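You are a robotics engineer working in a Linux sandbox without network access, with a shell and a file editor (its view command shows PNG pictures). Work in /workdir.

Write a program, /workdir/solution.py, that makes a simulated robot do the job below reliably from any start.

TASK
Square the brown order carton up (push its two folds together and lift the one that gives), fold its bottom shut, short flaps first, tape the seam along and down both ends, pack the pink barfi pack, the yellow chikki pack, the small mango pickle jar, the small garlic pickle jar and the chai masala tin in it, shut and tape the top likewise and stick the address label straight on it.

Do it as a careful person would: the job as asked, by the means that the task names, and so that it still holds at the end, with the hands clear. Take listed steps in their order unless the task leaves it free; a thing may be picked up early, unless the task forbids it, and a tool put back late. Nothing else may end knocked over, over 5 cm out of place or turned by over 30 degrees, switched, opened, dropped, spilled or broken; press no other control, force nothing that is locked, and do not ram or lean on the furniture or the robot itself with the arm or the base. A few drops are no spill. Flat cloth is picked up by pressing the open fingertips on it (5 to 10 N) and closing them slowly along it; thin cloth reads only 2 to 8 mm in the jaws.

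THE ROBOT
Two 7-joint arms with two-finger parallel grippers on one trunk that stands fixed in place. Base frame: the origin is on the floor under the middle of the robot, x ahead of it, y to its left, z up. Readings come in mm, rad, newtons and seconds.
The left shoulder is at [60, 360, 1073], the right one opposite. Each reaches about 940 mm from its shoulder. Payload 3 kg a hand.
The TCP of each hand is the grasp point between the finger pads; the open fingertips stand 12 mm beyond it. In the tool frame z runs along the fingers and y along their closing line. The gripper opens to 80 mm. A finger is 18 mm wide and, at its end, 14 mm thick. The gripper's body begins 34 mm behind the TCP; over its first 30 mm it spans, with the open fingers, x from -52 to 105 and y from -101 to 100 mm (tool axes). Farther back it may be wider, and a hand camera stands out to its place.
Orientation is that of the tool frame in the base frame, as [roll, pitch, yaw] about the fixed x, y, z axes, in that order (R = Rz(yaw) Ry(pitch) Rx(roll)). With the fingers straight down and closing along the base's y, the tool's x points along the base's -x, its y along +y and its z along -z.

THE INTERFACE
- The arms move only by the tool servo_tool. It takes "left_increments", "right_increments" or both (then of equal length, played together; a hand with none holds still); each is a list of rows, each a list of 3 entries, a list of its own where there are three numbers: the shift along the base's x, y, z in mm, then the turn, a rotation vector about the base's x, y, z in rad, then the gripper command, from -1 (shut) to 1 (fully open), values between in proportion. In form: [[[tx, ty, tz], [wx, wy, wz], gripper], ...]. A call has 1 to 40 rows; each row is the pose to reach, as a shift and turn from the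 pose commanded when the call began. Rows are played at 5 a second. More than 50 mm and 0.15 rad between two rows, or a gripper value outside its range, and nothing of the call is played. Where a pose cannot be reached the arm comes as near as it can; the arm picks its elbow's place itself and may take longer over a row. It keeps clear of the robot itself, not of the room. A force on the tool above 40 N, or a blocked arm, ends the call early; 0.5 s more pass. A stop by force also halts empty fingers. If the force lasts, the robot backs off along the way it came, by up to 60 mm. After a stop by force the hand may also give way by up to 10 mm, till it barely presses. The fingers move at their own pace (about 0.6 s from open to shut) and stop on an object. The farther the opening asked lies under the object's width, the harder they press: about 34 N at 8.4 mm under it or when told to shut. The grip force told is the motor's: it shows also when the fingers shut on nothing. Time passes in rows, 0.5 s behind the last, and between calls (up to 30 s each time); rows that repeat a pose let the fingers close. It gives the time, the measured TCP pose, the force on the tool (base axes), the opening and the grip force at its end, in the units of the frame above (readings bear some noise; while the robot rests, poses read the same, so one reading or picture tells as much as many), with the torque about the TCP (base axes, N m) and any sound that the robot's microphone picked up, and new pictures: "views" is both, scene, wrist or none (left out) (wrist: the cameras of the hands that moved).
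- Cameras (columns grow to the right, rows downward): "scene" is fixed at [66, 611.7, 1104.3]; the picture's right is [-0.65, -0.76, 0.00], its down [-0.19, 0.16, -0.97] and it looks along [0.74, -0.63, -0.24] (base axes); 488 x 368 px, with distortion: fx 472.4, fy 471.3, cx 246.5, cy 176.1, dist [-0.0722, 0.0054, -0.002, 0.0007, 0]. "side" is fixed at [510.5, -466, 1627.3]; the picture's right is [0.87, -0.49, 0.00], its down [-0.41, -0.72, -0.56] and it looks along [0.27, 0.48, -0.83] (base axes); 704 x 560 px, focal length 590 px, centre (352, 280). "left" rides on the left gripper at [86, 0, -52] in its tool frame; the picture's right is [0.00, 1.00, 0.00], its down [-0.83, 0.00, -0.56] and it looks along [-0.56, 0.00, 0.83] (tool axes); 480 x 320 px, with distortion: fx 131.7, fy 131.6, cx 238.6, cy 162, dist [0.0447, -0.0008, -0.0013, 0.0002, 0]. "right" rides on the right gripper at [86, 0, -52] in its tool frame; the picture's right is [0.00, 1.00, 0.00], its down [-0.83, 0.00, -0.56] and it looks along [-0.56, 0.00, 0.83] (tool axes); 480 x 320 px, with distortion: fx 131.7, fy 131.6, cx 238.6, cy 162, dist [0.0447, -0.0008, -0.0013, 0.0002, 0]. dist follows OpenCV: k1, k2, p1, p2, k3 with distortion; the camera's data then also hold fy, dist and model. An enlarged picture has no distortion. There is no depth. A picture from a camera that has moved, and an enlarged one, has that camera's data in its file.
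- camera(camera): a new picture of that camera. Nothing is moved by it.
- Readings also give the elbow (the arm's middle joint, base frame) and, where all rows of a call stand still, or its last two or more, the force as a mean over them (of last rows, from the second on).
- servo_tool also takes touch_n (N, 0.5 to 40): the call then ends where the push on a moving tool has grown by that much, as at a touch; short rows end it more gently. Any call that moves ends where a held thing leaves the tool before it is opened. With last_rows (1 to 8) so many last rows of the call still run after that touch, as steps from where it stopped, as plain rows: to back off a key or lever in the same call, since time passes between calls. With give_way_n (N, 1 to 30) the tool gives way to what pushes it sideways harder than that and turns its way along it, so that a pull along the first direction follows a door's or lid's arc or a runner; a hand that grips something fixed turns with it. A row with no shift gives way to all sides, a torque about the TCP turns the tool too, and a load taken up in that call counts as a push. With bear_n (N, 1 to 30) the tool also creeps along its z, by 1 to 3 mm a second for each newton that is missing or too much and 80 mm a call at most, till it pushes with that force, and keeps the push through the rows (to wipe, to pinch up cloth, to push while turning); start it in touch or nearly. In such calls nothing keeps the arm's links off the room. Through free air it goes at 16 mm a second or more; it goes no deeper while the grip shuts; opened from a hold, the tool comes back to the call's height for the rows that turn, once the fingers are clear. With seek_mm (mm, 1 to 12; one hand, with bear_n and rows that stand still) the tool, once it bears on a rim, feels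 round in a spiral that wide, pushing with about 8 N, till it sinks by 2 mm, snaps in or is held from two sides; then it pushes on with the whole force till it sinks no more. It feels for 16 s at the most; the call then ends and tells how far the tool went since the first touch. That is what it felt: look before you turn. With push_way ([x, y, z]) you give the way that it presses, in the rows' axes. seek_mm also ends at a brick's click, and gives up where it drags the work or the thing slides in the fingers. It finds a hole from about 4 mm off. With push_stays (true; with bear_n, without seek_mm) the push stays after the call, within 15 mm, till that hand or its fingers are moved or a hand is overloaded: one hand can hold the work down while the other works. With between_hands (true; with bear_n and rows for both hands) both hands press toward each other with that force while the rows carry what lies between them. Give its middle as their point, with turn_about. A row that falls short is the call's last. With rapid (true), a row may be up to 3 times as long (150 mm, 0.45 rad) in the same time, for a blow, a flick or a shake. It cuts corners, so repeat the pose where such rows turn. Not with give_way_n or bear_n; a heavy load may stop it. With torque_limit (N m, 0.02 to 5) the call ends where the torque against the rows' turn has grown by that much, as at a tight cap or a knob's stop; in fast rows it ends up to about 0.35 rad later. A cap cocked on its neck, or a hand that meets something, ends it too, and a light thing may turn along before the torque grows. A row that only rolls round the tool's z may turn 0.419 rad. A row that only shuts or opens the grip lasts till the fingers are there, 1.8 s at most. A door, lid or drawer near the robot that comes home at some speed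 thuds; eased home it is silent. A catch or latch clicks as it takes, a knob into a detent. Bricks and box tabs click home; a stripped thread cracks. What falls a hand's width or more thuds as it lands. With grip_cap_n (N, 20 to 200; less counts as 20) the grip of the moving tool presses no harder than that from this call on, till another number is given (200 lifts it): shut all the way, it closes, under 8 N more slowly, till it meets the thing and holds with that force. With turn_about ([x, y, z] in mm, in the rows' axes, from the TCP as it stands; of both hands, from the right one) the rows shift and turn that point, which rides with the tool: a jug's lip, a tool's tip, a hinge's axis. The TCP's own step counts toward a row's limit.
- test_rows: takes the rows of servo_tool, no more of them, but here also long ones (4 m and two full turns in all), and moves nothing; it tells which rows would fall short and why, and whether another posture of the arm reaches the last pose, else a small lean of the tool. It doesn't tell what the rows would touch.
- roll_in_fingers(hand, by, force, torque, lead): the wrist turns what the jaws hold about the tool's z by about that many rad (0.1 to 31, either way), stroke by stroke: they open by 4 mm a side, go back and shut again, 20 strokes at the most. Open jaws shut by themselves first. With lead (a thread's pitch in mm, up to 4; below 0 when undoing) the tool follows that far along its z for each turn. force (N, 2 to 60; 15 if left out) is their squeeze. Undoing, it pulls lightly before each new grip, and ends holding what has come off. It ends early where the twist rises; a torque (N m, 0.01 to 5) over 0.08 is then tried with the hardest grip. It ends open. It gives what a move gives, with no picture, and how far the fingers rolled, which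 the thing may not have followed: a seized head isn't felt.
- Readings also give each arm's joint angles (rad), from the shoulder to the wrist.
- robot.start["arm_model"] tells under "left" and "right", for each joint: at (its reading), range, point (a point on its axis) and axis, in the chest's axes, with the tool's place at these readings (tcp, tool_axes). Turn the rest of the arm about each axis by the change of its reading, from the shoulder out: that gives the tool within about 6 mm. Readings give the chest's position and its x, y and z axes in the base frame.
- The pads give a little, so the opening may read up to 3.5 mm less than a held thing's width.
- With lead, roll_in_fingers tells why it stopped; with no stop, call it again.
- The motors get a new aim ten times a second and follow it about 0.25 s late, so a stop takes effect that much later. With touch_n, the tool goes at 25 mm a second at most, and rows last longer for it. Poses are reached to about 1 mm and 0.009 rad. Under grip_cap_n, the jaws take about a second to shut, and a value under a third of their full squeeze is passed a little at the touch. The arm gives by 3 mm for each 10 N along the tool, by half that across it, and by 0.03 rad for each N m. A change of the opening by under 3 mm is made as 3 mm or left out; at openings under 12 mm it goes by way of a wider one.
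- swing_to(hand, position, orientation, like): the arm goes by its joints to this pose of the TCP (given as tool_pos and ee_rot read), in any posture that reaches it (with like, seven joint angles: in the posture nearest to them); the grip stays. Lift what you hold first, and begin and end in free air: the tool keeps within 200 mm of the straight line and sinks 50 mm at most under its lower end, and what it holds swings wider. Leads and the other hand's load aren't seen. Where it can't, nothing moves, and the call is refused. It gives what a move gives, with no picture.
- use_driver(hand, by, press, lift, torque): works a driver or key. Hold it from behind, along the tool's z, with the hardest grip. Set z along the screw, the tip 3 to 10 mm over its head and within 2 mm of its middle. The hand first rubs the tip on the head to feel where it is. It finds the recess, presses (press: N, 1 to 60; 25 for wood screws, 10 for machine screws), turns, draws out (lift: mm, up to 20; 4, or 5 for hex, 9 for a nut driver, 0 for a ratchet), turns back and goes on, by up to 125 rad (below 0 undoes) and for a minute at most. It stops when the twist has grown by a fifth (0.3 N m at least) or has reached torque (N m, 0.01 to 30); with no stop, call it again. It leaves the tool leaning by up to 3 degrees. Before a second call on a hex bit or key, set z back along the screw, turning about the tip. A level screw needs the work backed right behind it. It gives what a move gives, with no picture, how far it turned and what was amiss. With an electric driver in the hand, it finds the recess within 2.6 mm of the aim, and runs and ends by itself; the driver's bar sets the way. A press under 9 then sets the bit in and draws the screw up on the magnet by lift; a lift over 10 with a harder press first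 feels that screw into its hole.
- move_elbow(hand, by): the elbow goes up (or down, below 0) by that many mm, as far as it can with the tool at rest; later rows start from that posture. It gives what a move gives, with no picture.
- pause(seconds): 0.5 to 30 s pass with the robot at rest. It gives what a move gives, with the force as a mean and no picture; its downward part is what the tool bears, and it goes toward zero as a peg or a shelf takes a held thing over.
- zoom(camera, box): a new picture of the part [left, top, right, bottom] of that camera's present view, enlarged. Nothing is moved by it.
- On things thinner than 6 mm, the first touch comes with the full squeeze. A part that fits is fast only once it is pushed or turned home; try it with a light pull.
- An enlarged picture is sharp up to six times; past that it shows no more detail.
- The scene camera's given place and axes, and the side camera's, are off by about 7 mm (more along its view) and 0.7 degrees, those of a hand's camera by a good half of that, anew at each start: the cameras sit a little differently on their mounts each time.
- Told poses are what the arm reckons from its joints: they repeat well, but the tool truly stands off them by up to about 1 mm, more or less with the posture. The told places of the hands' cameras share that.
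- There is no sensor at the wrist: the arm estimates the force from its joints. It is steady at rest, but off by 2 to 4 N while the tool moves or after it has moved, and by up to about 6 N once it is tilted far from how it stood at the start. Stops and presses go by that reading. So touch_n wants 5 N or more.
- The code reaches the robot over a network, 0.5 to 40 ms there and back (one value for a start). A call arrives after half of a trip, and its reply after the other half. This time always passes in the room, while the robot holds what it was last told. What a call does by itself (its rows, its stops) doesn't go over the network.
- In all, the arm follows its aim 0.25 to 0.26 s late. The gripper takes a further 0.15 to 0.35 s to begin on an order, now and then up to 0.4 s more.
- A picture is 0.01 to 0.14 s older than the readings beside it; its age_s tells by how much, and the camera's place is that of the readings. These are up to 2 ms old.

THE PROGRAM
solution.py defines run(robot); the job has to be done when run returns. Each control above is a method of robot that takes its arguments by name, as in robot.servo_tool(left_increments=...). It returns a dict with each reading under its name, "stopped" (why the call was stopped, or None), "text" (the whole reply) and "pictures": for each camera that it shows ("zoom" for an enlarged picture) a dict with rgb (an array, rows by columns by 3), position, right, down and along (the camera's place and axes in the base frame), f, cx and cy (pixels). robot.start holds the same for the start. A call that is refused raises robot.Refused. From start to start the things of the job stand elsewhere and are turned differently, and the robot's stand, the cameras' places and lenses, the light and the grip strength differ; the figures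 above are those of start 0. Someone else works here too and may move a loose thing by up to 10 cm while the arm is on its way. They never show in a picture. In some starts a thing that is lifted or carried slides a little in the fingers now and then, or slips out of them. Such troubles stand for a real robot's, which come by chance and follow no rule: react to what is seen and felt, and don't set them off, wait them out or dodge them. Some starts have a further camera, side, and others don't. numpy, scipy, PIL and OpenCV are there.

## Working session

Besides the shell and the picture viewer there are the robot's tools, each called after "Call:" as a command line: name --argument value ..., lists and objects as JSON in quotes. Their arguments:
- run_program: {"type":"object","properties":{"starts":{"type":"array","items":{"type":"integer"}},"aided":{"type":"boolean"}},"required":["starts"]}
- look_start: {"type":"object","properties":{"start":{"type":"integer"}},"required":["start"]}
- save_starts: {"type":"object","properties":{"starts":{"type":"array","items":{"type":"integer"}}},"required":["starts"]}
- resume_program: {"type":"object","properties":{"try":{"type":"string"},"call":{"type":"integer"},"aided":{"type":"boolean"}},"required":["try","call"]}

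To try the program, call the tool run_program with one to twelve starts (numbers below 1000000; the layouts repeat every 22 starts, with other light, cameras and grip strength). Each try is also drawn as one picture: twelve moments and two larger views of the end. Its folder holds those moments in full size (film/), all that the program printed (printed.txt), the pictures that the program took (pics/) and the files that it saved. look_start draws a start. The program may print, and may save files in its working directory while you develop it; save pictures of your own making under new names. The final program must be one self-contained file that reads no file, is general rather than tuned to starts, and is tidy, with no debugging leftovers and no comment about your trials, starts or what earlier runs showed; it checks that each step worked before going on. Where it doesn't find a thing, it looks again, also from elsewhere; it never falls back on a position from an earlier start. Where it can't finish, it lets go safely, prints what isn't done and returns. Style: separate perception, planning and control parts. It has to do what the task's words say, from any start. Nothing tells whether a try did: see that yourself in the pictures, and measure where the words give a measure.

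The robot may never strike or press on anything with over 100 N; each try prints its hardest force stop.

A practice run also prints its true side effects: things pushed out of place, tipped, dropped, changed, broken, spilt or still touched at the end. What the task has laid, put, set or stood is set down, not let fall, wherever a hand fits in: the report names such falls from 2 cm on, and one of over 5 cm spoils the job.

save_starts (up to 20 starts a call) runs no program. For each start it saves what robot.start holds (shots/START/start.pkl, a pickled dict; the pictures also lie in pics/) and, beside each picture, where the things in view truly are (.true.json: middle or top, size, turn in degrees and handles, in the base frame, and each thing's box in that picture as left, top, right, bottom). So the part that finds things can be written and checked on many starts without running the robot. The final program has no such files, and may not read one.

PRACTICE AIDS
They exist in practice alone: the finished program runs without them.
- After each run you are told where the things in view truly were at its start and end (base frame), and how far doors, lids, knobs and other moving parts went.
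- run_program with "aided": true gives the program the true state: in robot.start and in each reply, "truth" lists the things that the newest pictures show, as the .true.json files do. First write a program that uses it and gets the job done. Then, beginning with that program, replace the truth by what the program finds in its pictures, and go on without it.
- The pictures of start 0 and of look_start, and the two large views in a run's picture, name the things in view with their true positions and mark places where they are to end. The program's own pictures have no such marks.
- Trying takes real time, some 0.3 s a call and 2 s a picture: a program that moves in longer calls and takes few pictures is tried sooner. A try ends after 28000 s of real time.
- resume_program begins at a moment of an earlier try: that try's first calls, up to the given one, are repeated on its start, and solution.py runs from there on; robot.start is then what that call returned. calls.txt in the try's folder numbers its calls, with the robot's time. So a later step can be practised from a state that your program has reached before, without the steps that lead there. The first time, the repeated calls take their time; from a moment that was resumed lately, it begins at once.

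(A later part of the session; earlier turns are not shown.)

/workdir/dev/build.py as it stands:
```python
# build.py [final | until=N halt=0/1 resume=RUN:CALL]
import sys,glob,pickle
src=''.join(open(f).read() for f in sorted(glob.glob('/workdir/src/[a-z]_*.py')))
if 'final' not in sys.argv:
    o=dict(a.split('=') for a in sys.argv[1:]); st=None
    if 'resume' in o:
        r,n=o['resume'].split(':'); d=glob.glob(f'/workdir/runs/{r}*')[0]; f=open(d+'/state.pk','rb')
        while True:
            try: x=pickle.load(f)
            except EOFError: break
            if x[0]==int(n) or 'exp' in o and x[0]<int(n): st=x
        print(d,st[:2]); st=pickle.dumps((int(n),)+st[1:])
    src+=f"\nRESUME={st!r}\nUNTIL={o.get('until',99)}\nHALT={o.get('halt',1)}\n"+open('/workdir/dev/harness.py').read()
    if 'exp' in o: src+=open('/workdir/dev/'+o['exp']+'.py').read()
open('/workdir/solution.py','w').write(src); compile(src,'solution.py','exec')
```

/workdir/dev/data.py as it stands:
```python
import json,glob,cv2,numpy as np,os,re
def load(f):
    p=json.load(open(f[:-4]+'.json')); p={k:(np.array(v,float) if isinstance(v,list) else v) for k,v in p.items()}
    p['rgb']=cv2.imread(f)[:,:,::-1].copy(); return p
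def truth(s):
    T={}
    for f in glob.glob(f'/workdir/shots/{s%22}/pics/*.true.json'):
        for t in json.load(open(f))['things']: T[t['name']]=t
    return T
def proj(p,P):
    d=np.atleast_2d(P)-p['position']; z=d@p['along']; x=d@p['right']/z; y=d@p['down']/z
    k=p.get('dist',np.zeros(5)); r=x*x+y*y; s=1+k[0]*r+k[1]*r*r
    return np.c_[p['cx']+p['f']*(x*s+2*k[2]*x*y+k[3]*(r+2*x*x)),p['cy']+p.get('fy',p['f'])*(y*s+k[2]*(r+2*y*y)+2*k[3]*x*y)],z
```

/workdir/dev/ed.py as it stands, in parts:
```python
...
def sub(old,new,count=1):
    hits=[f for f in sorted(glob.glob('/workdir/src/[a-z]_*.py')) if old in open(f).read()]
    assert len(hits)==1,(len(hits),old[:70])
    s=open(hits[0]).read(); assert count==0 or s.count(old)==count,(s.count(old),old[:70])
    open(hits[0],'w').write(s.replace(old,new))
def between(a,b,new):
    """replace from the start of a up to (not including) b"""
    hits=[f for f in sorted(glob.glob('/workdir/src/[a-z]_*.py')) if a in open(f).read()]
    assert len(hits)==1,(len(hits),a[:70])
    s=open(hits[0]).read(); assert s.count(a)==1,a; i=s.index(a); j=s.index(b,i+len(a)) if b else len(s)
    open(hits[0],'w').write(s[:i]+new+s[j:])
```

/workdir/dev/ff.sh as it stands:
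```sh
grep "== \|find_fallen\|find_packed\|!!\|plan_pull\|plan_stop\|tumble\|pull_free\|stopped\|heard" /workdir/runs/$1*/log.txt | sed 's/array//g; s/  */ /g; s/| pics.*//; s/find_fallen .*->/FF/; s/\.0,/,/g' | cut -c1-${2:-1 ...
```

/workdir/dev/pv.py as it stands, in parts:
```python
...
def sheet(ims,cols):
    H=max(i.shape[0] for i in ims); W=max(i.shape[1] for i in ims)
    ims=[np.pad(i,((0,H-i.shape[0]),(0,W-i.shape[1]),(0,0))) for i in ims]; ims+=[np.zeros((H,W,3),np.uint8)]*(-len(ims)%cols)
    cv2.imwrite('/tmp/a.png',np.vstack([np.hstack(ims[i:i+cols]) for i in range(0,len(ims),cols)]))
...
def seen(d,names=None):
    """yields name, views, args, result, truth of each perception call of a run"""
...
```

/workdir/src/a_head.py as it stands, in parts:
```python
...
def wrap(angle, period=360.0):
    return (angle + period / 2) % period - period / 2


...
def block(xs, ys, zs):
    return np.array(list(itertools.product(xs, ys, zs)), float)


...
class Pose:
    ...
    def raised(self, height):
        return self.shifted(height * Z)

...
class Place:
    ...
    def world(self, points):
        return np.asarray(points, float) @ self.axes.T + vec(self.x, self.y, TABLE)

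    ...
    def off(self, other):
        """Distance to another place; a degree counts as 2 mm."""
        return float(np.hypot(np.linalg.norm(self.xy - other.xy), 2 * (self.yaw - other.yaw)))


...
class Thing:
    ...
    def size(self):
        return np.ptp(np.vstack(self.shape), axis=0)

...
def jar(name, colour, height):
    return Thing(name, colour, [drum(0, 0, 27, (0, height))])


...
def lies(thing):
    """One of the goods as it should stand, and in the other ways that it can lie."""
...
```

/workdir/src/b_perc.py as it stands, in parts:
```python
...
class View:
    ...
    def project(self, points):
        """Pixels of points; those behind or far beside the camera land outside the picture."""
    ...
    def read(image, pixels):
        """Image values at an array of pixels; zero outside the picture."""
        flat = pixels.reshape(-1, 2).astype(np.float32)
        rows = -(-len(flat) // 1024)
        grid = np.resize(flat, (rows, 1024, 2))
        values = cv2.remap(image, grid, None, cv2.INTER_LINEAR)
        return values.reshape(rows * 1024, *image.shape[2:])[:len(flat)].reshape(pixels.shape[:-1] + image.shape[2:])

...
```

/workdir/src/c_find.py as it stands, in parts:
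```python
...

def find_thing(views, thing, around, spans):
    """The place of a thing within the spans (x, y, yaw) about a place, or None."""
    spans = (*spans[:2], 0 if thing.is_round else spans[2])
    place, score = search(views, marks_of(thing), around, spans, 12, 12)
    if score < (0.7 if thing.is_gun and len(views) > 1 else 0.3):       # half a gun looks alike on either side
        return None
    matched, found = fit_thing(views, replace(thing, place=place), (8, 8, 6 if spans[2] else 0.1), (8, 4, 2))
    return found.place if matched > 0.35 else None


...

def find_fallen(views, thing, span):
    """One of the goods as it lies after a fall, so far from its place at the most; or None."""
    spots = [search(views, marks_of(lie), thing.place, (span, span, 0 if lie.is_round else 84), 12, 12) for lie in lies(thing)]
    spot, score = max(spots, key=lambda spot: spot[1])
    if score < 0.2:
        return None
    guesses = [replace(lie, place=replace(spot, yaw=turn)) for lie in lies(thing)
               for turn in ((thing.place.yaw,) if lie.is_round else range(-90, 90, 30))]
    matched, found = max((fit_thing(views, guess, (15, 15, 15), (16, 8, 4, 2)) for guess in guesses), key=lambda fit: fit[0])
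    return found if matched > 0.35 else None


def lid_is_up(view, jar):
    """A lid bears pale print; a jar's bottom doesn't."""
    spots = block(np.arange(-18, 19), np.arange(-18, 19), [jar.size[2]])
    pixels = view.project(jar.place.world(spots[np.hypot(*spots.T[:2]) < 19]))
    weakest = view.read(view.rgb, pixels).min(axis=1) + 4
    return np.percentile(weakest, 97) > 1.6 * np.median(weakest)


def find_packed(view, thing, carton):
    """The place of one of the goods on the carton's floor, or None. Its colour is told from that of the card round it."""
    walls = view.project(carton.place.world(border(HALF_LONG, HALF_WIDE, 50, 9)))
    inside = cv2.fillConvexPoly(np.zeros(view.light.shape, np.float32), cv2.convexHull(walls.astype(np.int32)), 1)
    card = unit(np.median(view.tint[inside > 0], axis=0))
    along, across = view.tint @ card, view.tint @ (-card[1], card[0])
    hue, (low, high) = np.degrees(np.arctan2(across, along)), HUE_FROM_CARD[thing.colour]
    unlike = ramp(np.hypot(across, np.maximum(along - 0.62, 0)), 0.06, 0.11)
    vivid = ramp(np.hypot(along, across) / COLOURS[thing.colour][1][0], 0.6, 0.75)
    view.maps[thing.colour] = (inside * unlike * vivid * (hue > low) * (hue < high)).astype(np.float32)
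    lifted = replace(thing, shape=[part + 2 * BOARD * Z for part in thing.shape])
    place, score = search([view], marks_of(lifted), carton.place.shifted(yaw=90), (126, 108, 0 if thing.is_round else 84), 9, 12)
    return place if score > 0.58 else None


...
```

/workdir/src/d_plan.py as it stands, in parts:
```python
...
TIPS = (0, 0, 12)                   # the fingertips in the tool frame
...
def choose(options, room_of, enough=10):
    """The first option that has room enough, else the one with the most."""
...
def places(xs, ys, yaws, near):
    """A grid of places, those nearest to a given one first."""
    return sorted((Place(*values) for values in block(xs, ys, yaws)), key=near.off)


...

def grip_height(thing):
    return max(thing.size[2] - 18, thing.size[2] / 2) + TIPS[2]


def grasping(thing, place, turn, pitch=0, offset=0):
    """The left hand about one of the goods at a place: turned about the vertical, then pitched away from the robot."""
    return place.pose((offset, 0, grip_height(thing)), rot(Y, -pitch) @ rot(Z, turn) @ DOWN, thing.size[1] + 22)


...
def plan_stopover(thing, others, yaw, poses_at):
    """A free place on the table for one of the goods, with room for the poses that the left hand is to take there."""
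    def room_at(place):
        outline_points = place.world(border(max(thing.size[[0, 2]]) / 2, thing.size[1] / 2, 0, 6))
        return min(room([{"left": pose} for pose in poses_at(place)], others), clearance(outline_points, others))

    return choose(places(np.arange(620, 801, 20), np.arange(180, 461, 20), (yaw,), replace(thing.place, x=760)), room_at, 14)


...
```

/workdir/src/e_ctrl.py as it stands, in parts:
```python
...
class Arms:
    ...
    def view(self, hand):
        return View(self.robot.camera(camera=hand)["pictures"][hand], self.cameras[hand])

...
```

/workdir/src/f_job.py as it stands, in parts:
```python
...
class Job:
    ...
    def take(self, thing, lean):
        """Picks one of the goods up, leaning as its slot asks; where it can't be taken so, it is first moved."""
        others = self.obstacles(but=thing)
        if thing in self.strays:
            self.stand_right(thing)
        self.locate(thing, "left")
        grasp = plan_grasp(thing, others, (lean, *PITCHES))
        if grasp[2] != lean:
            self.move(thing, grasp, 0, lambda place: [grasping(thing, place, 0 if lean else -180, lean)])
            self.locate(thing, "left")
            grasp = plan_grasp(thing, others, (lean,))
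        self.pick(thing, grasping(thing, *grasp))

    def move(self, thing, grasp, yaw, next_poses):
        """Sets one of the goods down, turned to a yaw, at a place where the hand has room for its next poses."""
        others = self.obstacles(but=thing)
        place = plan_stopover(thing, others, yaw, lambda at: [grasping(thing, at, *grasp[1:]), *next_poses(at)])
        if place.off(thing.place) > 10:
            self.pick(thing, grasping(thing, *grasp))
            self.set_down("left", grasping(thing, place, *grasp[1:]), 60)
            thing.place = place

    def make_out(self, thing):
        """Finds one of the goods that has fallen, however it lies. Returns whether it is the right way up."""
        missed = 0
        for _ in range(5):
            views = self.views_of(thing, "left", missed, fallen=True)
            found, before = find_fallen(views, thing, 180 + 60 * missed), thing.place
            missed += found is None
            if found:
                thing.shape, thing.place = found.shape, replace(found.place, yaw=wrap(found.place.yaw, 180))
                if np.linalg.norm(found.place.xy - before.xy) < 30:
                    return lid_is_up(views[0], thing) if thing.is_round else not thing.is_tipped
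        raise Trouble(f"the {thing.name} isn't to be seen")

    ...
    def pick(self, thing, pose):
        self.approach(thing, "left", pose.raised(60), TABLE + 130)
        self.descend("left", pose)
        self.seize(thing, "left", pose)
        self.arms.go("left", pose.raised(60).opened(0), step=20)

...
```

```bash
cd /workdir; sed -n 1,108p src/b_perc.py
```

```text
# ==================================================================== perception

TABLE_TINT = vec(-0.17, 0.21)       # log(R/G), log(B/G) of the table under white light
COLOURS = {                         # ranges of hue and of saturation in that plane
    "card": ((-88, -42), (0.17, 1.3)),
    "orange": ((-68, -31), (0.42, 9)),
    "red": ((-24, 10), (0.34, 9)),
    "pink": ((13, 50), (0.36, 9)),
    "green": ((-175, -105), (0.22, 9)),
    "yellow": ((-98, -71), (0.8, 9)),
}
HUE_FROM_CARD = {"green": (-130, -45), "yellow": (-45, -11), "orange": (-11, 32), "red": (32, 64), "pink": (64, 120)}


def ramp(value, low, high):
    return np.clip((value - low) / (high - low), 0, 1)


class Camera:
    """What is learnt about a hand's camera: how it sits on its mount, and its colour cast."""

    def __init__(self):
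        self.mount = np.zeros(6)    # shift (mm) and turn (degrees) in the camera's own axes
        self.cast = None


class View:
    """One picture with its geometry and its colour classes."""

    def __init__(self, picture, camera):
        self.camera = camera
        self.told_position = np.array(picture["position"], float)
        self.told_axes = np.column_stack([picture[k] for k in ("right", "down", "along")])
        self.focal = vec(picture["f"], picture.get("fy", picture["f"]))
        self.centre = vec(picture["cx"], picture["cy"])
        self.dist = np.array(picture.get("dist", np.zeros(5)), float)
        self.rgb = np.asarray(picture["rgb"], np.float32)
        logs = np.log(cv2.GaussianBlur(self.rgb, (0, 0), 0.8) + 4)
        tint = logs[..., [0, 2]] - logs[..., 1:2]
        if camera.cast is None:
            blue = (tint[..., 1] - tint[..., 0])[:len(tint) * 5 // 8]
            table = blue > np.percentile(blue, 95) - 0.15
            camera.cast = np.median(tint[:len(blue)][table], axis=0) - TABLE_TINT
        self.tint = (tint - camera.cast).astype(np.float32)
        self.light = logs[..., 1]
        self.maps = {}

    @property
    def position(self):
        return self.told_position + self.told_axes @ self.camera.mount[:3]

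    @property
    def axes(self):
        return self.told_axes @ Rotation.from_rotvec(np.radians(self.camera.mount[3:])).as_matrix()

    def project(self, points):
        """Pixels of points; those behind or far beside the camera land outside the picture."""
        local = (np.asarray(points, float) - self.position) @ self.axes
        flat = local[..., :2] / np.maximum(local[..., 2:], 1e-3)
        flat = np.clip(flat, -3, 3)
        x, y = flat[..., 0], flat[..., 1]
        k1, k2, p1, p2, k3 = self.dist
        r = x * x + y * y
        gain = 1 + r * (k1 + r * (k2 + r * k3))
        bent = np.stack([x * gain + 2 * p1 * x * y + p2 * (r + 2 * x * x),
                         y * gain + p1 * (r + 2 * y * y) + 2 * p2 * x * y], axis=-1)
        return np.where(local[..., 2:] > 1, bent * self.focal + self.centre - 0.5, -1e4)

    def holds(self, pixels, margin=2):
        """Whether pixels lie in the picture and above the hand's own fingers."""
        height, width = self.light.shape
        end = vec(width, min(height, self.centre[1] + 0.33 * self.focal[1]))
        return np.all((pixels > margin) & (pixels < end - 1 - margin), axis=-1)

    @staticmethod
    def read(image, pixels):
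        """Image values at an array of pixels; zero outside the picture."""
        flat = pixels.reshape(-1, 2).astype(np.float32)
        rows = -(-len(flat) // 1024)
        grid = np.resize(flat, (rows, 1024, 2))
        values = cv2.remap(image, grid, None, cv2.INTER_LINEAR)
        return values.reshape(rows * 1024, *image.shape[2:])[:len(flat)].reshape(pixels.shape[:-1] + image.shape[2:])

    def shows(self, colour):
        """For each pixel, from 0 to 1, how surely it has that colour."""
        if colour not in self.maps:
            self.maps[colour] = self._classify(colour).astype(np.float32)
        return self.maps[colour]

    def _classify(self, colour):
        if colour.startswith("not "):
            return 1 - self.shows(colour[4:])
        red, blue = self.tint[..., 0], self.tint[..., 1]
        hue, saturation = np.degrees(np.arctan2(blue, red)), np.hypot(red, blue)
        if colour == "table":
            return ramp(saturation, 0.06, 0.14) * ramp(np.abs(wrap(hue - 129)), 55, 35)
        if colour == "grey":
            return ramp(saturation, 0.14, 0.08)
        if colour == "white":
            table = self.shows("table") > 0.9
            level = np.median(self.light[table] if table.any() else self.light)
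            return ramp(saturation, 0.2, 0.12) * ramp(self.light - level, 0.05, 0.25)
        (low, high), (least, most) = COLOURS[colour]
        return (ramp(hue, low - 4, low + 4) * ramp(hue, high + 4, high - 4)
                * ramp(saturation, 0.85 * least, 1.15 * least) * ramp(saturation, 1.1 * most, 0.9 * most))
```

```bash
cd /workdir/dev; grep -l "seen.pk" *.py; cat pv.py | head -50
```

```text
harness.py
pv.py
from data import *
import time,pickle
RESUME=None; UNTIL=99; HALT=1
exec(''.join(open(f).read() for f in sorted(glob.glob('/workdir/src/[a-z]_*.py'))))
_h=open('/workdir/dev/harness.py').read(); exec(_h[:_h.index('def LOG')]+_h[_h.index('def tcarton'):_h.index('def watch')])
np.set_printoptions(precision=1,suppress=True,linewidth=200)
def draw(view,parts,inside='card',outside='table',k=2,reach=3,spacing=9):
    im=cv2.resize(view.rgb[:,:,::-1].astype(np.uint8),None,fx=k,fy=k,interpolation=cv2.INTER_CUBIC)
    w,px,n=outline(view,parts,spacing)
    if len(px):
        o,f=find_edges(view,px,n,inside,outside,reach)
        for p,nn,oo,ff in zip(px,n,o,f):
            q=((p+.5)*k-.5); cv2.circle(im,tuple(int(x*16) for x in q),16,(0,255,0) if ff else (0,0,255),-1,cv2.LINE_AA,4)
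            if ff: cv2.line(im,tuple(int(x*16) for x in q),tuple(int(x*16) for x in q+nn*oo*k*5),(255,255,255),1,cv2.LINE_AA,4)
    return im
def sheet(ims,cols):
    H=max(i.shape[0] for i in ims); W=max(i.shape[1] for i in ims)
    ims=[np.pad(i,((0,H-i.shape[0]),(0,W-i.shape[1]),(0,0))) for i in ims]; ims+=[np.zeros((H,W,3),np.uint8)]*(-len(ims)%cols)
    cv2.imwrite('/tmp/a.png',np.vstack([np.hstack(ims[i:i+cols]) for i in range(0,len(ims),cols)]))
def loadall(f):
    o=[]
    if not os.path.exists(f): return o
    with open(f,'rb') as h:
        while True:
            try: o.append(pickle.load(h))
            except EOFError: return o
def seen(d,names=None):
    """yields name, views, args, result, truth of each perception call of a run"""
    calls=[int(l.split()[0]) for l in open(d+'/calls.txt') if l.split()[-1] in('camera','zoom')]
    files=sorted((f for f in glob.glob(d+'/pics/*.png') if not f.split('/')[-1].startswith('000')),key=lambda f:int(f.split('/')[-1].split('_')[0]))
    F=dict(zip(calls[::-1],files[::-1]))
    for name,cams,a,r,T in loadall(d+'/seen.pk'):
        if names and name not in names: continue
        views=[]; C={}
        for call,mount,cast in cams:
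            f=F[call]; h=f.split('_')[-1][:-4]
            if h not in C: C[h]=Camera(); C[h].mount=mount; C[h].cast=cast
            v=View(load(f),C[h]); v.call=call; views.append(v)
        yield name,views,thaw(a,{}),thaw(r,{}),T
```

```bash
cd /workdir/dev; cat > y1.py <<'E'
from pv import *
def patch(view,jar,k=4):
    g=np.arange(-30,30.1,.5); P=np.stack([*np.meshgrid(g,g),np.full((len(g),len(g)),jar.size[2])],-1)
    return view.read(view.rgb,view.project(jar.place.world(P.reshape(-1,3)))).reshape(len(g),len(g),3)
ims=[]
for d in sorted(glob.glob('/workdir/runs/09[6-9]*')+glob.glob('/workdir/runs/10[01]*')):
    for name,views,a,r,T in seen(d,['find_fallen']):
        if r is None or not r.is_round: continue
        t=[t for n,t in T.items() if r.name in n]
        for v in views:
            im=np.ascontiguousarray(patch(v,r)[:,:,::-1].astype(np.uint8)); cv2.putText(im,f"{d[-11:-8]} t{t[0]['tilt']}",(2,10),0,.35,(0,255,255)); ims.append(im)
for d in sorted(glob.glob('/workdir/runs/095*')):
    s=set()
    for name,views,a,r,T in seen(d,['find_thing']):
        if r is None or not a[0].is_round or len(views)>1 or a[0].name in s: continue
        s.add(a[0].name)
        im=np.ascontiguousarray(patch(views[0],replace(a[0],place=r))[:,:,::-1].astype(np.uint8)); ims.append(im)
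sheet(ims,9)
E
python3 y1.py
```

```text
(no output)
```

View /tmp/a.png

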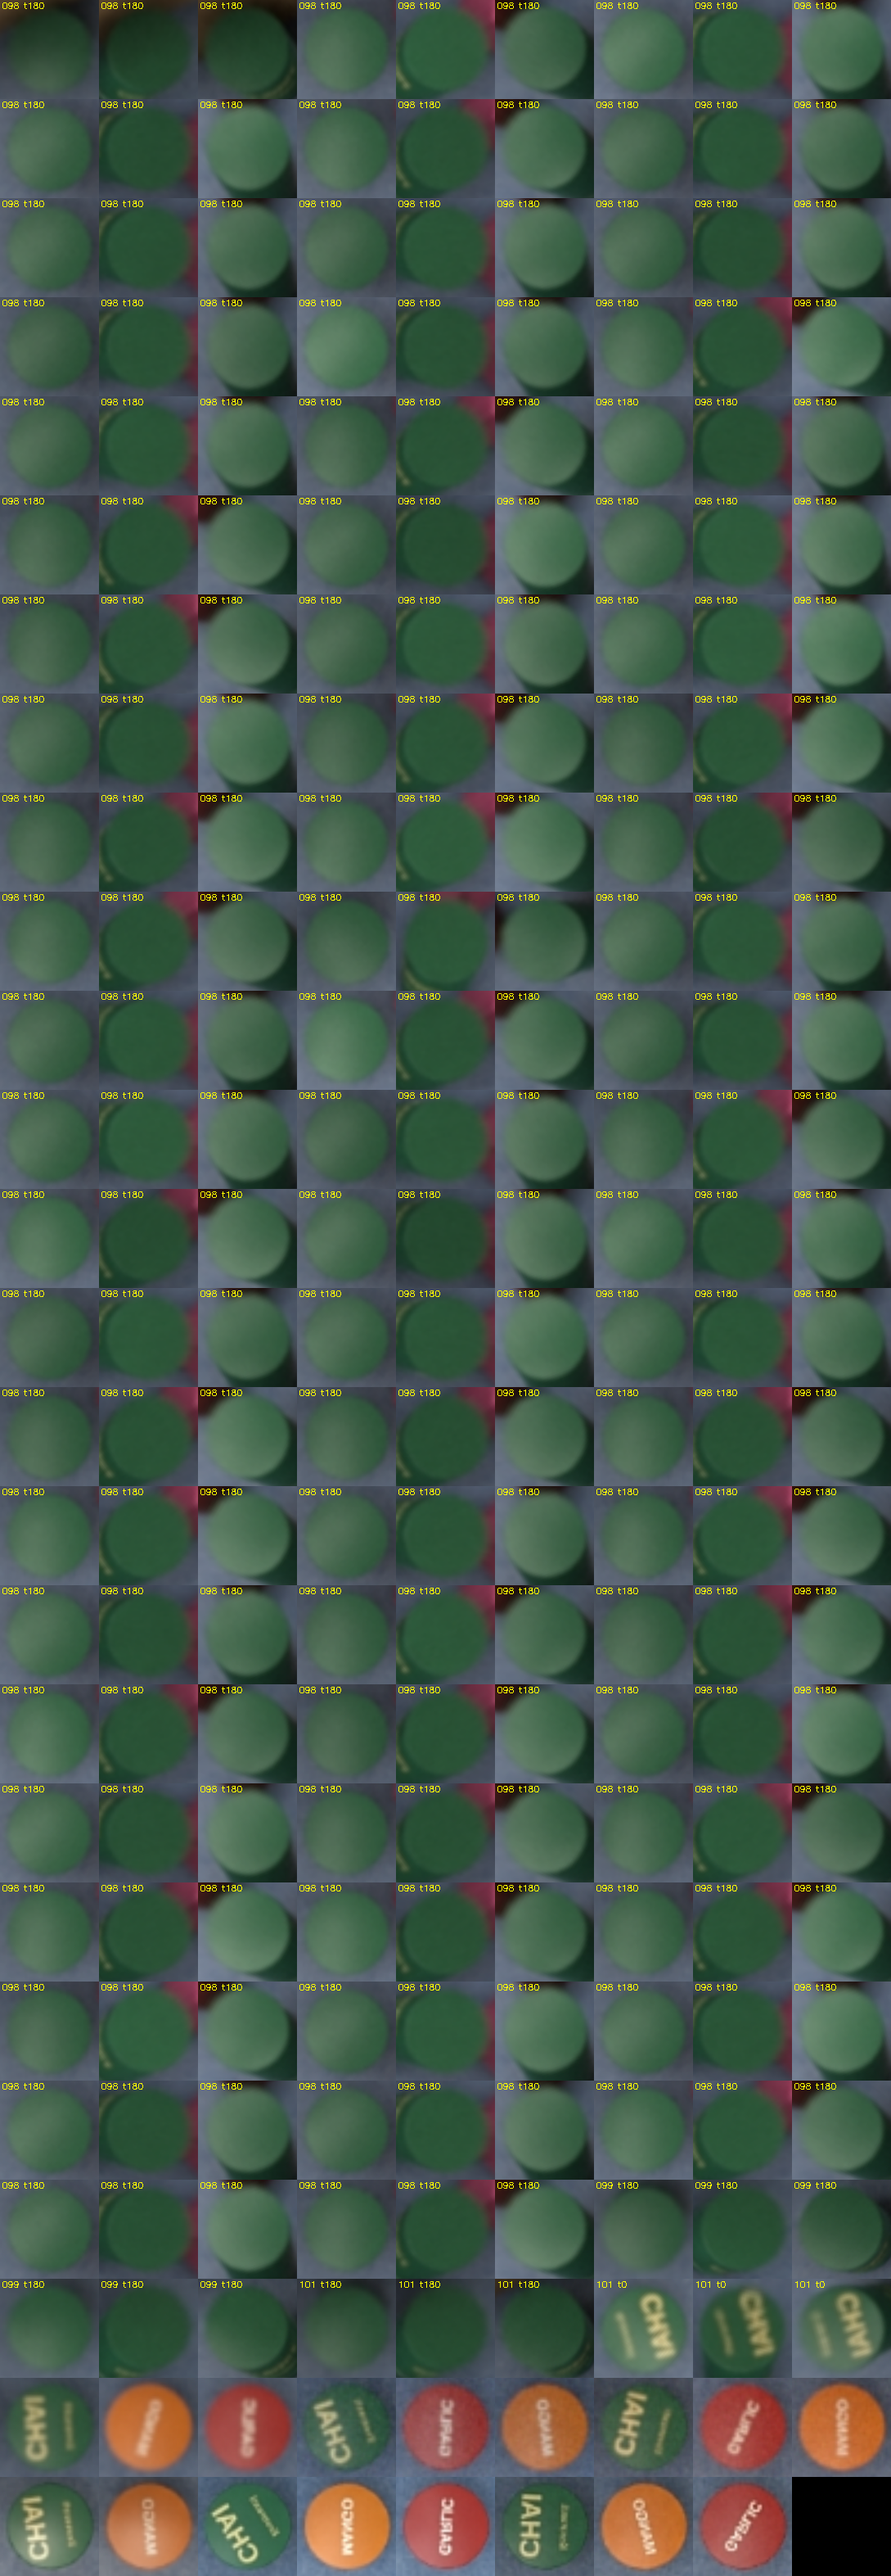

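```bash
cd /workdir/dev; cat > y2.py <<'E'
from pv import *
def score(view,jar):
    spots = block(np.arange(-17, 18), np.arange(-17, 18), [jar.size[2]])
    spots=spots[np.hypot(*spots.T[:2]) < 18]
    logs=np.log(view.read(view.rgb, view.project(jar.place.world(spots)))+20)
    x,y,one=spots.T
    A=np.column_stack([one,x,y,x*x,x*y,y*y])
    return (logs-A@np.linalg.lstsq(A,logs,rcond=None)[0]).std(axis=0).max()
R={}
for d in sorted(glob.glob('/workdir/runs/09[6-9]*')+glob.glob('/workdir/runs/10[01]*')):
    for name,views,a,r,T in seen(d,['find_fallen']):
        if r is None or not r.is_round: continue
        t=[t for n,t in T.items() if r.name in n]
        R.setdefault(t[0]['tilt'],[]).append([score(v,r) for v in views])
for k,v in R.items(): print(k,(np.array(v)*100).min(0),(np.array(v)*100).max(0))
R={}
for d in sorted(glob.glob('/workdir/runs/09[05]*')):
    s=set()
    for name,views,a,r,T in seen(d,['find_thing']):
        if r is None or not a[0].is_round or len(views)>1 or a[0].name in s: continue
        s.add(a[0].name); R.setdefault(a[0].name,[]).append(score(views[0],replace(a[0],place=r)))
for k,v in R.items(): print(k,np.array(v)*100)
E
python3 y2.py
```

```text
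180 [1.  0.9 0.9] [1.7 1.3 1.8]
0 [21.9 27.1 20.5] [21.9 27.1 20.5]
chai masala tin [19.4 21.6 24.7 22.9 27.  25.  24.6 27.4 20.5 30.9 29.4]
garlic pickle jar [12.8 15.2 16.  14.8 19.6 17.8 16.4 20.  20.9 20.3]
mango pickle jar [13.9 14.  17.1 15.6 21.1 19.2 18.  21.2 13.5 20.5 19.9]
```

```bash
cd /workdir/dev; cat > e.py <<'E'
from ed import *
between('def lid_is_up(view, jar):','def find_packed(','''def lid_is_up(view, jar):
    """A lid bears print; a jar's bottom shows no more than a smooth sheen."""
    spots = block(np.arange(-17, 18), np.arange(-17, 18), [jar.size[2]])
    spots = spots[np.hypot(*spots.T[:2]) < 18]
    logs = np.log(view.read(view.rgb, view.project(jar.place.world(spots))) + 20)
    x, y, level = spots.T
    smooth = np.column_stack([level, x, y, x * x, x * y, y * y])
    return (logs - smooth @ np.linalg.lstsq(smooth, logs, rcond=None)[0]).std(axis=0).max() > 0.06


''')
sub('''def grip_height(thing):
    return max(thing.size[2] - 18, thing.size[2] / 2) + TIPS[2]
''','''def grip_height(thing):
    """The fingers reach a little way down the sides of one of the goods, and past the axis of a jar that lies."""
    height, rolls = thing.size[2], len(thing.shape[0]) > 8 and not thing.is_round
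    return (height / 2 - 6 if rolls else max(height - 18, height / 2)) + TIPS[2]
''')
sub('''    return choose(places(np.arange(620, 801, 20), np.arange(180, 461, 20), (yaw,), replace(thing.place, x=760)), room_at, 14)
''','''    own = [thing.place] if abs(wrap(thing.place.yaw - yaw)) < 10 else []
    return choose(own + places(np.arange(620, 801, 20), np.arange(180, 461, 20), (yaw,), replace(thing.place, x=760)), room_at, 14)
''')
sub('''        if place.off(thing.place) > 10:
            self.pick(thing, grasping(thing, *grasp))''','''        if place is not thing.place:
            self.pick(thing, grasping(thing, *grasp))''')
E
cat ed.py; python3 e.py; grep -n "def off" -A4 ../src/a_head.py; grep -n "def lid_is_up" -B2 -A12 ../src/c_find.py | tail -5
```

```text
import glob
def sub(old,new,count=1):
    hits=[f for f in sorted(glob.glob('/workdir/src/[a-z]_*.py')) if old in open(f).read()]
    assert len(hits)==1,(len(hits),old[:70])
    s=open(hits[0]).read(); assert count==0 or s.count(old)==count,(s.count(old),old[:70])
    open(hits[0],'w').write(s.replace(old,new))
def between(a,b,new):
    """replace from the start of a up to (not including) b"""
    hits=[f for f in sorted(glob.glob('/workdir/src/[a-z]_*.py')) if a in open(f).read()]
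    assert len(hits)==1,(len(hits),a[:70])
    s=open(hits[0]).read(); assert s.count(a)==1,a; i=s.index(a); j=s.index(b,i+len(a)) if b else len(s)
    open(hits[0],'w').write(s[:i]+new+s[j:])
127:    def off(self, other):
128-        """Distance to another place; a degree counts as 2 mm."""
129-        return float(np.hypot(np.linalg.norm(self.xy - other.xy), 2 * (self.yaw - other.yaw)))
130-
131-
90-
91-
92-def find_packed(view, thing, carton):
93-    """The place of one of the goods on the carton's floor, or None. Its colour is told from that of the card round it."""
94-    walls = view.project(carton.place.world(border(HALF_LONG, HALF_WIDE, 50, 9)))
```

```bash
cd /workdir/dev; cat > e.py <<'E'
from ed import *
sub('''            self.move(thing, grasp, 0, lambda place: [grasping(thing, place, 0 if lean else -180, lean)])
''','''            self.move(thing, grasp, 0, lambda at: [grasping(thing, at, 0 if lean else -180, lean).raised(up) for up in (0, 60)])
''')
E
python3 e.py; python3 build.py resume=095_start27:213 exp=x10
```

```text
/workdir/runs/095_start27 (213, 10)
```

Call:
resume_program --try "095_start27" --call 213 --aided true

```text
start 27: the program ran to its end; ended at 1312 s after 401 calls; force stops 0; side effects: order garlic was dropped, not set down; small garlic pickle jar was let fall 20 cm into its place; picture: runs/102_start27/film.png
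truly, at the start (base frame, mm): brown order carton middle [722.0, 62.0, 742.0], turned -87.0 degrees; pink barfi pack middle [788.0, 357.0, 758.0], turned 7.0 degrees; brown order carton inside top [678.0, 60.0, 828.0], turned -87.0 degrees; yellow chikki pack middle [899.0, 223.0, 755.0], turned -20.0 degrees; small mango pickle jar middle [659.0, 239.0, 761.0], turned -73.0 degrees; small garlic pickle jar middle [633.0, 341.0, 761.0], turned -88.0 degrees; chai masala tin middle [750.0, 252.0, 761.0], turned -93.0 degrees; address label middle [911.0, -274.0, 815.0], turned -82.0 degrees; brown order carton back bottom flap middle [637.0, -113.0, 752.0], turned to 0.0 degrees (shut 90.0, open 0.0); brown order carton right bottom flap middle [642.0, -147.0, 745.0], turned to -0.0 degrees (shut 90.0, open 0.0); brown order carton left bottom flap middle [630.0, 92.0, 749.0], turned to 0.0 degrees (shut 90.0, open 0.0); brown order carton back wall middle [730.0, -108.0, 752.0], turned to 178.0 degrees (shut 90.0, open 0.0); brown order carton front bottom flap middle [628.0, 57.0, 742.0], turned to 0.0 degrees (shut 90.0, open 0.0); brown order carton left wall middle [720.0, 97.0, 749.0], turned to 2.0 degrees (shut 90.0, open 0.0); brown order carton back top flap middle [824.0, -103.0, 752.0], turned to 0.0 degrees (shut 90.0, open 0.0); brown order carton left top flap middle [810.0, 101.0, 749.0], turned to 0.0 degrees (shut 90.0, open 0.0)
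truly, at the end (base frame, mm): brown order carton middle [620.0, -147.0, 792.0], turned 155.0 degrees; pink barfi pack middle [751.0, -79.0, 765.0], turned -116.0 degrees; yellow chikki pack middle [669.0, -41.0, 758.0], turned 65.0 degrees; small mango pickle jar middle [587.0, -1.0, 769.0], turned 19.0 degrees; small garlic pickle jar middle [626.0, -122.0, 771.0], turned 155.0 degrees; chai masala tin middle [562.0, -55.0, 768.0], turned -160.0 degrees; address label middle [911.0, -274.0, 815.0], turned -82.0 degrees; brown order carton back top flap middle [692.0, 10.0, 886.0], turned to 0.8 degrees (shut 90.0, open 0.0); brown order carton left top flap middle [768.0, -120.0, 882.0], turned to -1.4 degrees (shut 90.0, open 0.0); brown order carton right top flap middle [546.0, -17.0, 882.0], turned to 0.6 degrees (shut 90.0, open 0.0); brown order carton back wall middle [693.0, 11.0, 792.0], turned to 90.3 degrees (shut 90.0, open 0.0); brown order carton front top flap middle [620.0, -147.0, 886.0], turned to 0.1 degrees (shut 90.0, open 0.0); brown order carton left wall middle [767.0, -119.0, 792.0], turned to 89.7 degrees (shut 90.0, open 0.0); brown order carton right wall middle [546.0, -17.0, 792.0], turned to 89.7 degrees (shut 90.0, open 0.0); brown order carton left bottom flap middle [728.0, -101.0, 745.0], turned to 89.7 degrees (shut 90.0, open 0.0); brown order carton right bottom flap middle [585.0, -35.0, 745.0], turned to 89.7 degrees (shut 90.0, open 0.0)
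truly, parts that move: brown order carton back bottom flap turns from 90 (shut) to 0 (open) degrees: 0 at the start, 0 to 90.1 on the way, 90 at the end; brown order carton right bottom flap turns from 90 (shut) to 0 (open) degrees: -0 at the start, -0 to 89.9 on the way, 89.7 at the end; brown order carton left bottom flap turns from 90 (shut) to 0 (open) degrees: 0 at the start, 0 to 89.9 on the way, 89.7 at the end; brown order carton back wall turns from 90 (shut) to 0 (open) degrees: 178 at the start, 90.3 to 178 on the way, 90.3 at the end; brown order carton front bottom flap turns from 90 (shut) to 0 (open) degrees: 0 at the start, 0 to 90.1 on the way, 90 at the end; brown order carton left wall turns from 90 (shut) to 0 (open) degrees: 2 at the start, 2 to 89.7 on the way, 89.7 at the end; brown order carton back top flap turns from 90 (shut) to 0 (open) degrees: 0 at the start, 0 to 3.6 on the way, 0.8 at the end; brown order carton left top flap turns from 90 (shut) to 0 (open) degrees: 0 at the start, -1.8 to 0 on the way, -1.4 at the end
```

```bash
cd /workdir/dev; sh ff.sh 102 150 120 | grep -v "tumble>\|>tumble"; cat ../runs/102*/printed.txt
```

```text
#225 t557 experiment>grip l[698.1 26.1 990.2] F[ 0.9 2. -0.4] w79.8 g0.0 heard: thud
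== dropped chai masala tin 237
 find_packed chai masala tin [54. 54. 42.](698.1,26.1,-0.0) -> None | [717, 69, 761.0]y-21.0t180 
 FF chai masala tin [54. 54. 42.](717,67.9,-0.0) | [717, 69, 761.0]y-21.0t180 
 plan_stopover -> (660,460,45.0) 0.3s
 FF chai masala tin [42. 54. 54.](663.6,458.5,47.1) | [664, 458, 767.0]y135.0t90 
 plan_stopover -> (660,460,45.0) 0.3s
 FF chai masala tin [54. 54. 42.](661.3,461.1,45.0) | [660, 462, 761.0]y132.0t0 
 find_packed chai masala tin [54. 54. 42.](660.1,461.8,45.0) -> (567.8,-55.5,65.7) | [563, -52, 768.0]y-160.0t0 
#339 t782 experiment>grip l[702.5 37.2 989.9] F[ 1.1 1.6 -1.1] w79.6 g0.0 heard: thud
== dropped mango pickle jar 351
 find_packed mango pickle jar [54. 54. 43.](702.5,37.2,0.0) -> None | [689, 82, 761.0]y-166.0t180 
 FF mango pickle jar [54. 54. 43.](690,81.2,0.0) | [689, 82, 761.0]y-166.0t180 
 FF mango pickle jar [54. 54. 43.](689.6,81.3,0.0) | [689, 82, 761.0]y-166.0t180 
 find_packed mango pickle jar [54. 54. 43.](689.2,82.2,0.0) -> (577.4,-3.5,65.2) | [585, 0, 769.0]y20.0t180 
#414 t927 experiment>grip l[703.2 36.2 990.1] F[-0.9 1.7 -1. ] w79.8 g0.1 heard: thud
== dropped barfi pack 426
 find_packed barfi pack [100. 55. 36.](703.2,36.2,6.9) -> None | [743, 120, 758.0]y65.0t180 
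 FF barfi pack [100. 55. 36.](743,118.4,64.5) | [743, 120, 758.0]y65.0t180 
 FF barfi pack [100. 55. 36.](743,118.8,-115.0) | [743, 120, 758.0]y65.0t180 
 find_packed barfi pack [100. 55. 36.](743.1,119,65.0) -> (749.8,-76.9,64.9) | [751, -78, 765.0]y-116.0t180 
 plan_stopover -> (760,220,0.0) 0.0s
#497 t1085 experiment>grip l[701.1 26. 989.5] F[-0.7 2.3 -0.7] w79.6 g0.0 heard: thud
== dropped chikki pack 509
 find_packed chikki pack [90. 50. 30.](701.1,26,-0.1) -> None | [748, 125, 755.0]y67.0t180 
 FF chikki pack [90. 50. 30.](748.9,124,-113.6) | [748, 125, 755.0]y67.0t180 
 FF chikki pack [90. 50. 30.](748.7,124.3,-113.3) | [748, 125, 755.0]y67.0t180 
 find_packed chikki pack [90. 50. 30.](749.1,124.8,66.6) -> (668.5,-38.1,64.8) | [669, -41, 758.0]y65.0t180 
#562 t1216 experiment>grip l[690.4 4.5 990.3] F[ 2.2 0.8 -2.3] w79.6 g0.1 heard: thud
== dropped garlic pickle jar 575
 find_packed garlic pickle jar [54. 54. 43.](690.4,4.5,0.0) -> None | [626, -122, 771.0]y155.0t90 
 FF None | [626, -122, 771.0]y155.0t90 
 FF None | [626, -122, 771.0]y155.0t90 
 FF None | [626, -122, 771.0]y155.0t90 
 FF None | [626, -122, 771.0]y155.0t90 
 FF None | [626, -122, 771.0]y155.0t90 
!! the garlic pickle jar isn't to be seen
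== end #614 t1312
```

View /workdir/runs/102_start27/film.png

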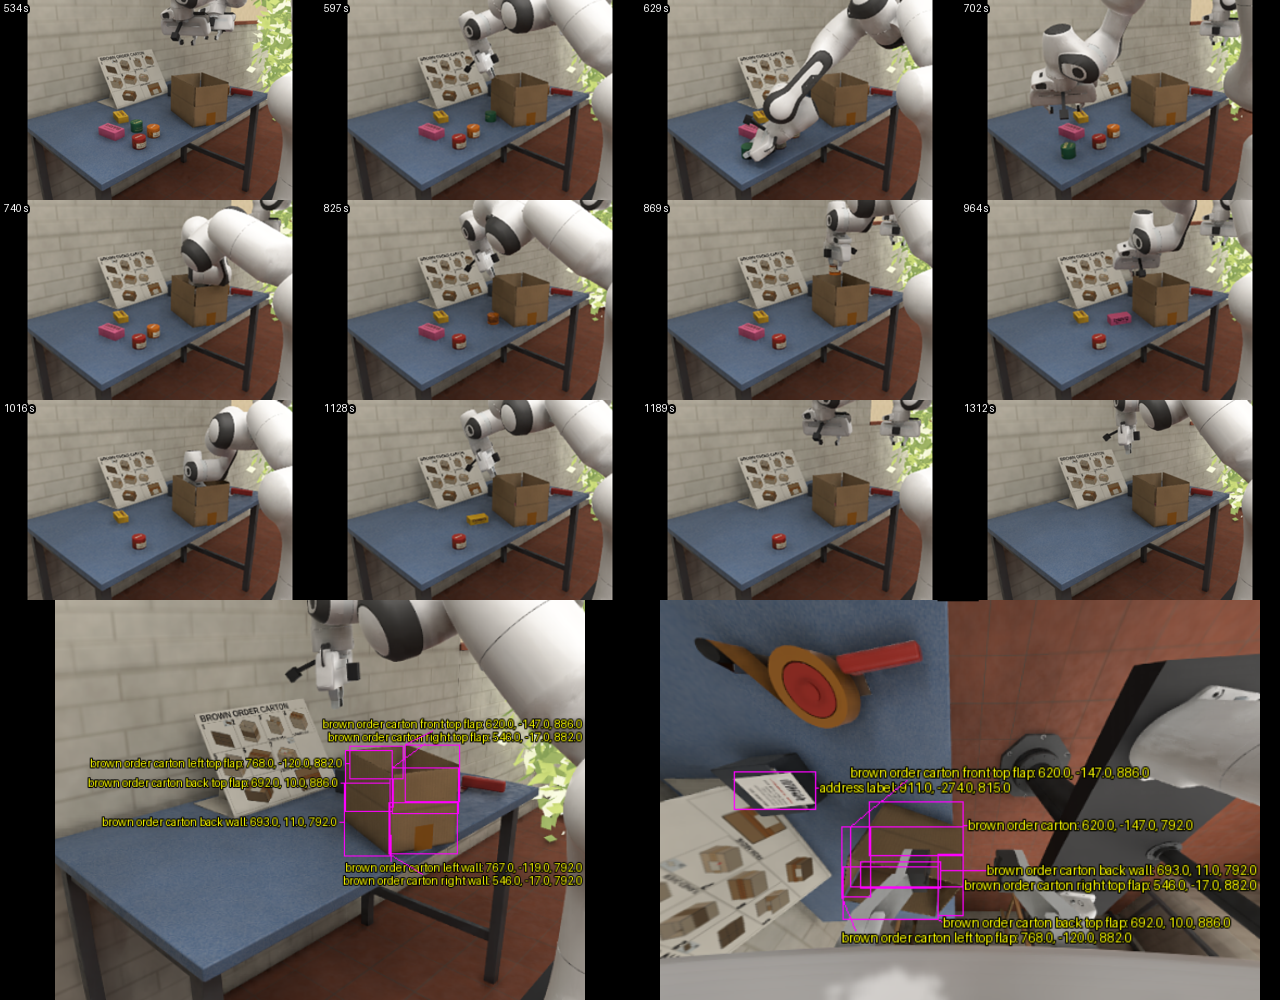

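```bash
cd /workdir/dev; cat > y1.py <<'E'
from pv import *
def patch(view,jar,k=4):
    g=np.arange(-55,55.1,.7); P=np.stack([*np.meshgrid(g,g),np.full((len(g),len(g)),jar.size[2])],-1)
    return view.read(view.rgb,view.project(jar.place.world(P.reshape(-1,3)))).reshape(len(g),len(g),3)
ims=[]
for d in sorted(glob.glob('/workdir/runs/102*')):
    s=set()
    for name,views,a,r,T in seen(d,['find_fallen']):
        if r is None or 'chai' in r.name or r.name in s: continue
        s.add(r.name)
        t=[t for n,t in T.items() if r.name in n]
        for v in views:
            im=np.ascontiguousarray(patch(v,r)[:,:,::-1].astype(np.uint8)); cv2.putText(im,f"{d[-11:-8]} t{t[0]['tilt']}",(2,10),0,.35,(0,255,255)); ims.append(im)
for d in sorted(glob.glob('/workdir/runs/095*'))[:4]:
    s=set()
    for name,views,a,r,T in seen(d,['find_thing']):
        if r is None or 'pack' not in a[0].name or len(views)>1 or a[0].name in s: continue
        s.add(a[0].name)
        im=np.ascontiguousarray(patch(views[0],replace(a[0],place=r))[:,:,::-1].astype(np.uint8)); ims.append(im)
for name,views,a,r,T in seen(glob.glob('/workdir/runs/102*')[0],['find_packed']): v=views[0]
ims.append(cv2.resize(v.rgb[60:220,160:320,::-1].astype(np.uint8),(158,158)))
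sheet(ims,6)
E
python3 y1.py
```

```text
(no output)
```

View /tmp/a.png

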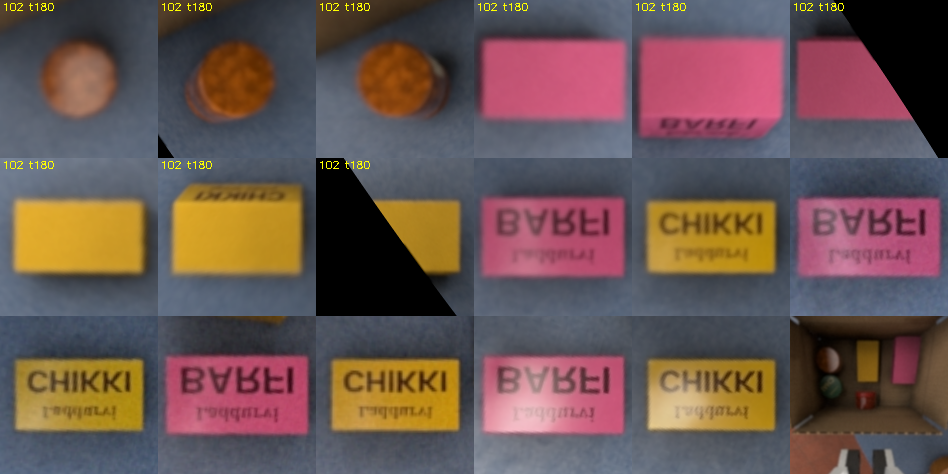

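```bash
cd /workdir/dev; cat > y2.py <<'E'
from pv import *
def score(view,jar):
    spots = block(np.arange(-17, 18), np.arange(-17, 18), [jar.size[2]])
    spots=spots[np.hypot(*spots.T[:2]) < 18]
    logs=view.read(view.light, view.project(jar.place.world(spots)))
    x,y,one=spots.T
    A=np.column_stack([one,x,y,x*x,x*y,y*y])
    return (logs-A@np.linalg.lstsq(A,logs,rcond=None)[0]).std(axis=0).max()
R={}
for d in sorted(glob.glob('/workdir/runs/099*')+glob.glob('/workdir/runs/10[012]*')):
    for name,views,a,r,T in seen(d,['find_fallen']):
        if r is None or r.is_tipped: continue
        t=[t for n,t in T.items() if r.name in n]
        R.setdefault((r.name,t[0]['tilt']),[]).append([score(v,r) for v in views])
for k,v in R.items(): print(k,(np.array(v)*100).min(0),(np.array(v)*100).max(0))
R={}
for d in sorted(glob.glob('/workdir/runs/09[05]*')):
    s=set()
    for name,views,a,r,T in seen(d,['find_thing']):
        if r is None or not ('pack' in a[0].name or a[0].is_round) or len(views)>1 or a[0].name in s: continue
        s.add(a[0].name); R.setdefault(a[0].name,[]).append(score(views[0],replace(a[0],place=r)))
for k,v in R.items(): print(k,np.array(v)*100)
E
python3 y2.py
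```

```text
('chai masala tin', 180) [0.6 0.5 0.6] [0.8 0.7 0.8]
('chai masala tin', 0) [12.1 13.5 11.4] [12.3 13.7 11.6]
('mango pickle jar', 180) [2.5 5.2 5.2] [5.2 6.  5.3]
('barfi pack', 180) [0.5 0.5 0.7] [ 0.6  1.  79.6]
('chikki pack', 180) [0.3 0.4 0.6] [  0.4   0.6 123.4]
chai masala tin [11.8 12.7 14.1 12.9 14.4 13.8 13.8 15.4 12.2 15.3 15.6]
garlic pickle jar [12.1 14.8 14.8 13.6 18.5 18.6 16.2 20.3 19.6 18.5]
barfi pack [ 9.2 16.6 12.2 12.9 14.9 11.1 13.8 18.5  7.1 24.3 20.8]
chikki pack [12.9 16.5 20.6 19.1 18.6 13.6 16.  17.5 13.4 23.8 22.9]
mango pickle jar [ 7.2  8.3  9.5  8.3 10.6 10.  10.2 11.2  8.1  9.9 10.6]
```

```bash
cd /workdir/dev; cat > e.py <<'E'
from ed import *
between('def lid_is_up(view, jar):','def find_packed(','''def print_is_up(view, thing):
    """The top of each of the goods bears print; its underside shows no more than a sheen, or pickle through glass."""
    spots = block(np.linspace(-1, 1, 41), np.linspace(-1, 1, 41), [3])
    spots = spots[np.hypot(*spots.T[:2]) < 1] * thing.size / 3
    logs = np.log(view.read(view.rgb, view.project(thing.place.world(spots))) + 20)
    x, y, level = spots.T
    smooth = np.column_stack([level, x, y, x * x, x * y, y * y])
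    return (logs - smooth @ np.linalg.lstsq(smooth, logs, rcond=None)[0]).std(axis=0).max() > 0.09


''')
sub("return lid_is_up(views[0], thing) if thing.is_round else not thing.is_tipped","return not thing.is_tipped and print_is_up(views[0], thing)")
E
python3 e.py; python3 - <<'E'
s=open('y2.py').read(); i=s.index('def score'); j=s.index('R={}')
s=s[:i]+'''def score(view,thing):
    spots = block(np.linspace(-1, 1, 41), np.linspace(-1, 1, 41), [3])
    spots = spots[np.hypot(*spots.T[:2]) < 1] * thing.size / 3
    logs = np.log(view.read(view.rgb, view.project(thing.place.world(spots))) + 20)
    x, y, level = spots.T
    smooth = np.column_stack([level, x, y, x * x, x * y, y * y])
    return (logs - smooth @ np.linalg.lstsq(smooth, logs, rcond=None)[0]).std(axis=0).max()
'''+s[j:]
open('y2.py','w').write(s)
E
python3 y2.py
```

```text
('chai masala tin', 180) [1.  1.  1.1] [1.4 1.2 1.3]
('chai masala tin', 0) [22.  27.2 20.6] [22.  27.5 21. ]
('mango pickle jar', 180) [3.3 6.4 5.7] [10.4  7.2  8.1]
('barfi pack', 180) [0.7 0.7 1.1] [ 0.8  1.1 47.4]
('chikki pack', 180) [1.  1.2 1.3] [ 1.4  1.6 58.5]
chai masala tin [19.4 21.6 24.7 23.  27.1 25.1 24.7 27.4 20.5 30.8 29.6]
garlic pickle jar [12.8 15.1 15.9 14.7 19.8 17.8 16.3 20.  21.1 20.2]
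barfi pack [15.4 21.1 19.1 18.5 21.5 13.9 17.4 21.  13.3 29.2 28.1]
chikki pack [20.1 25.4 31.9 33.  33.2 16.9 23.1 26.1 20.  39.3 38.1]
mango pickle jar [13.9 14.  17.1 15.6 21.  19.2 18.1 21.2 13.5 20.6 19.9]
```

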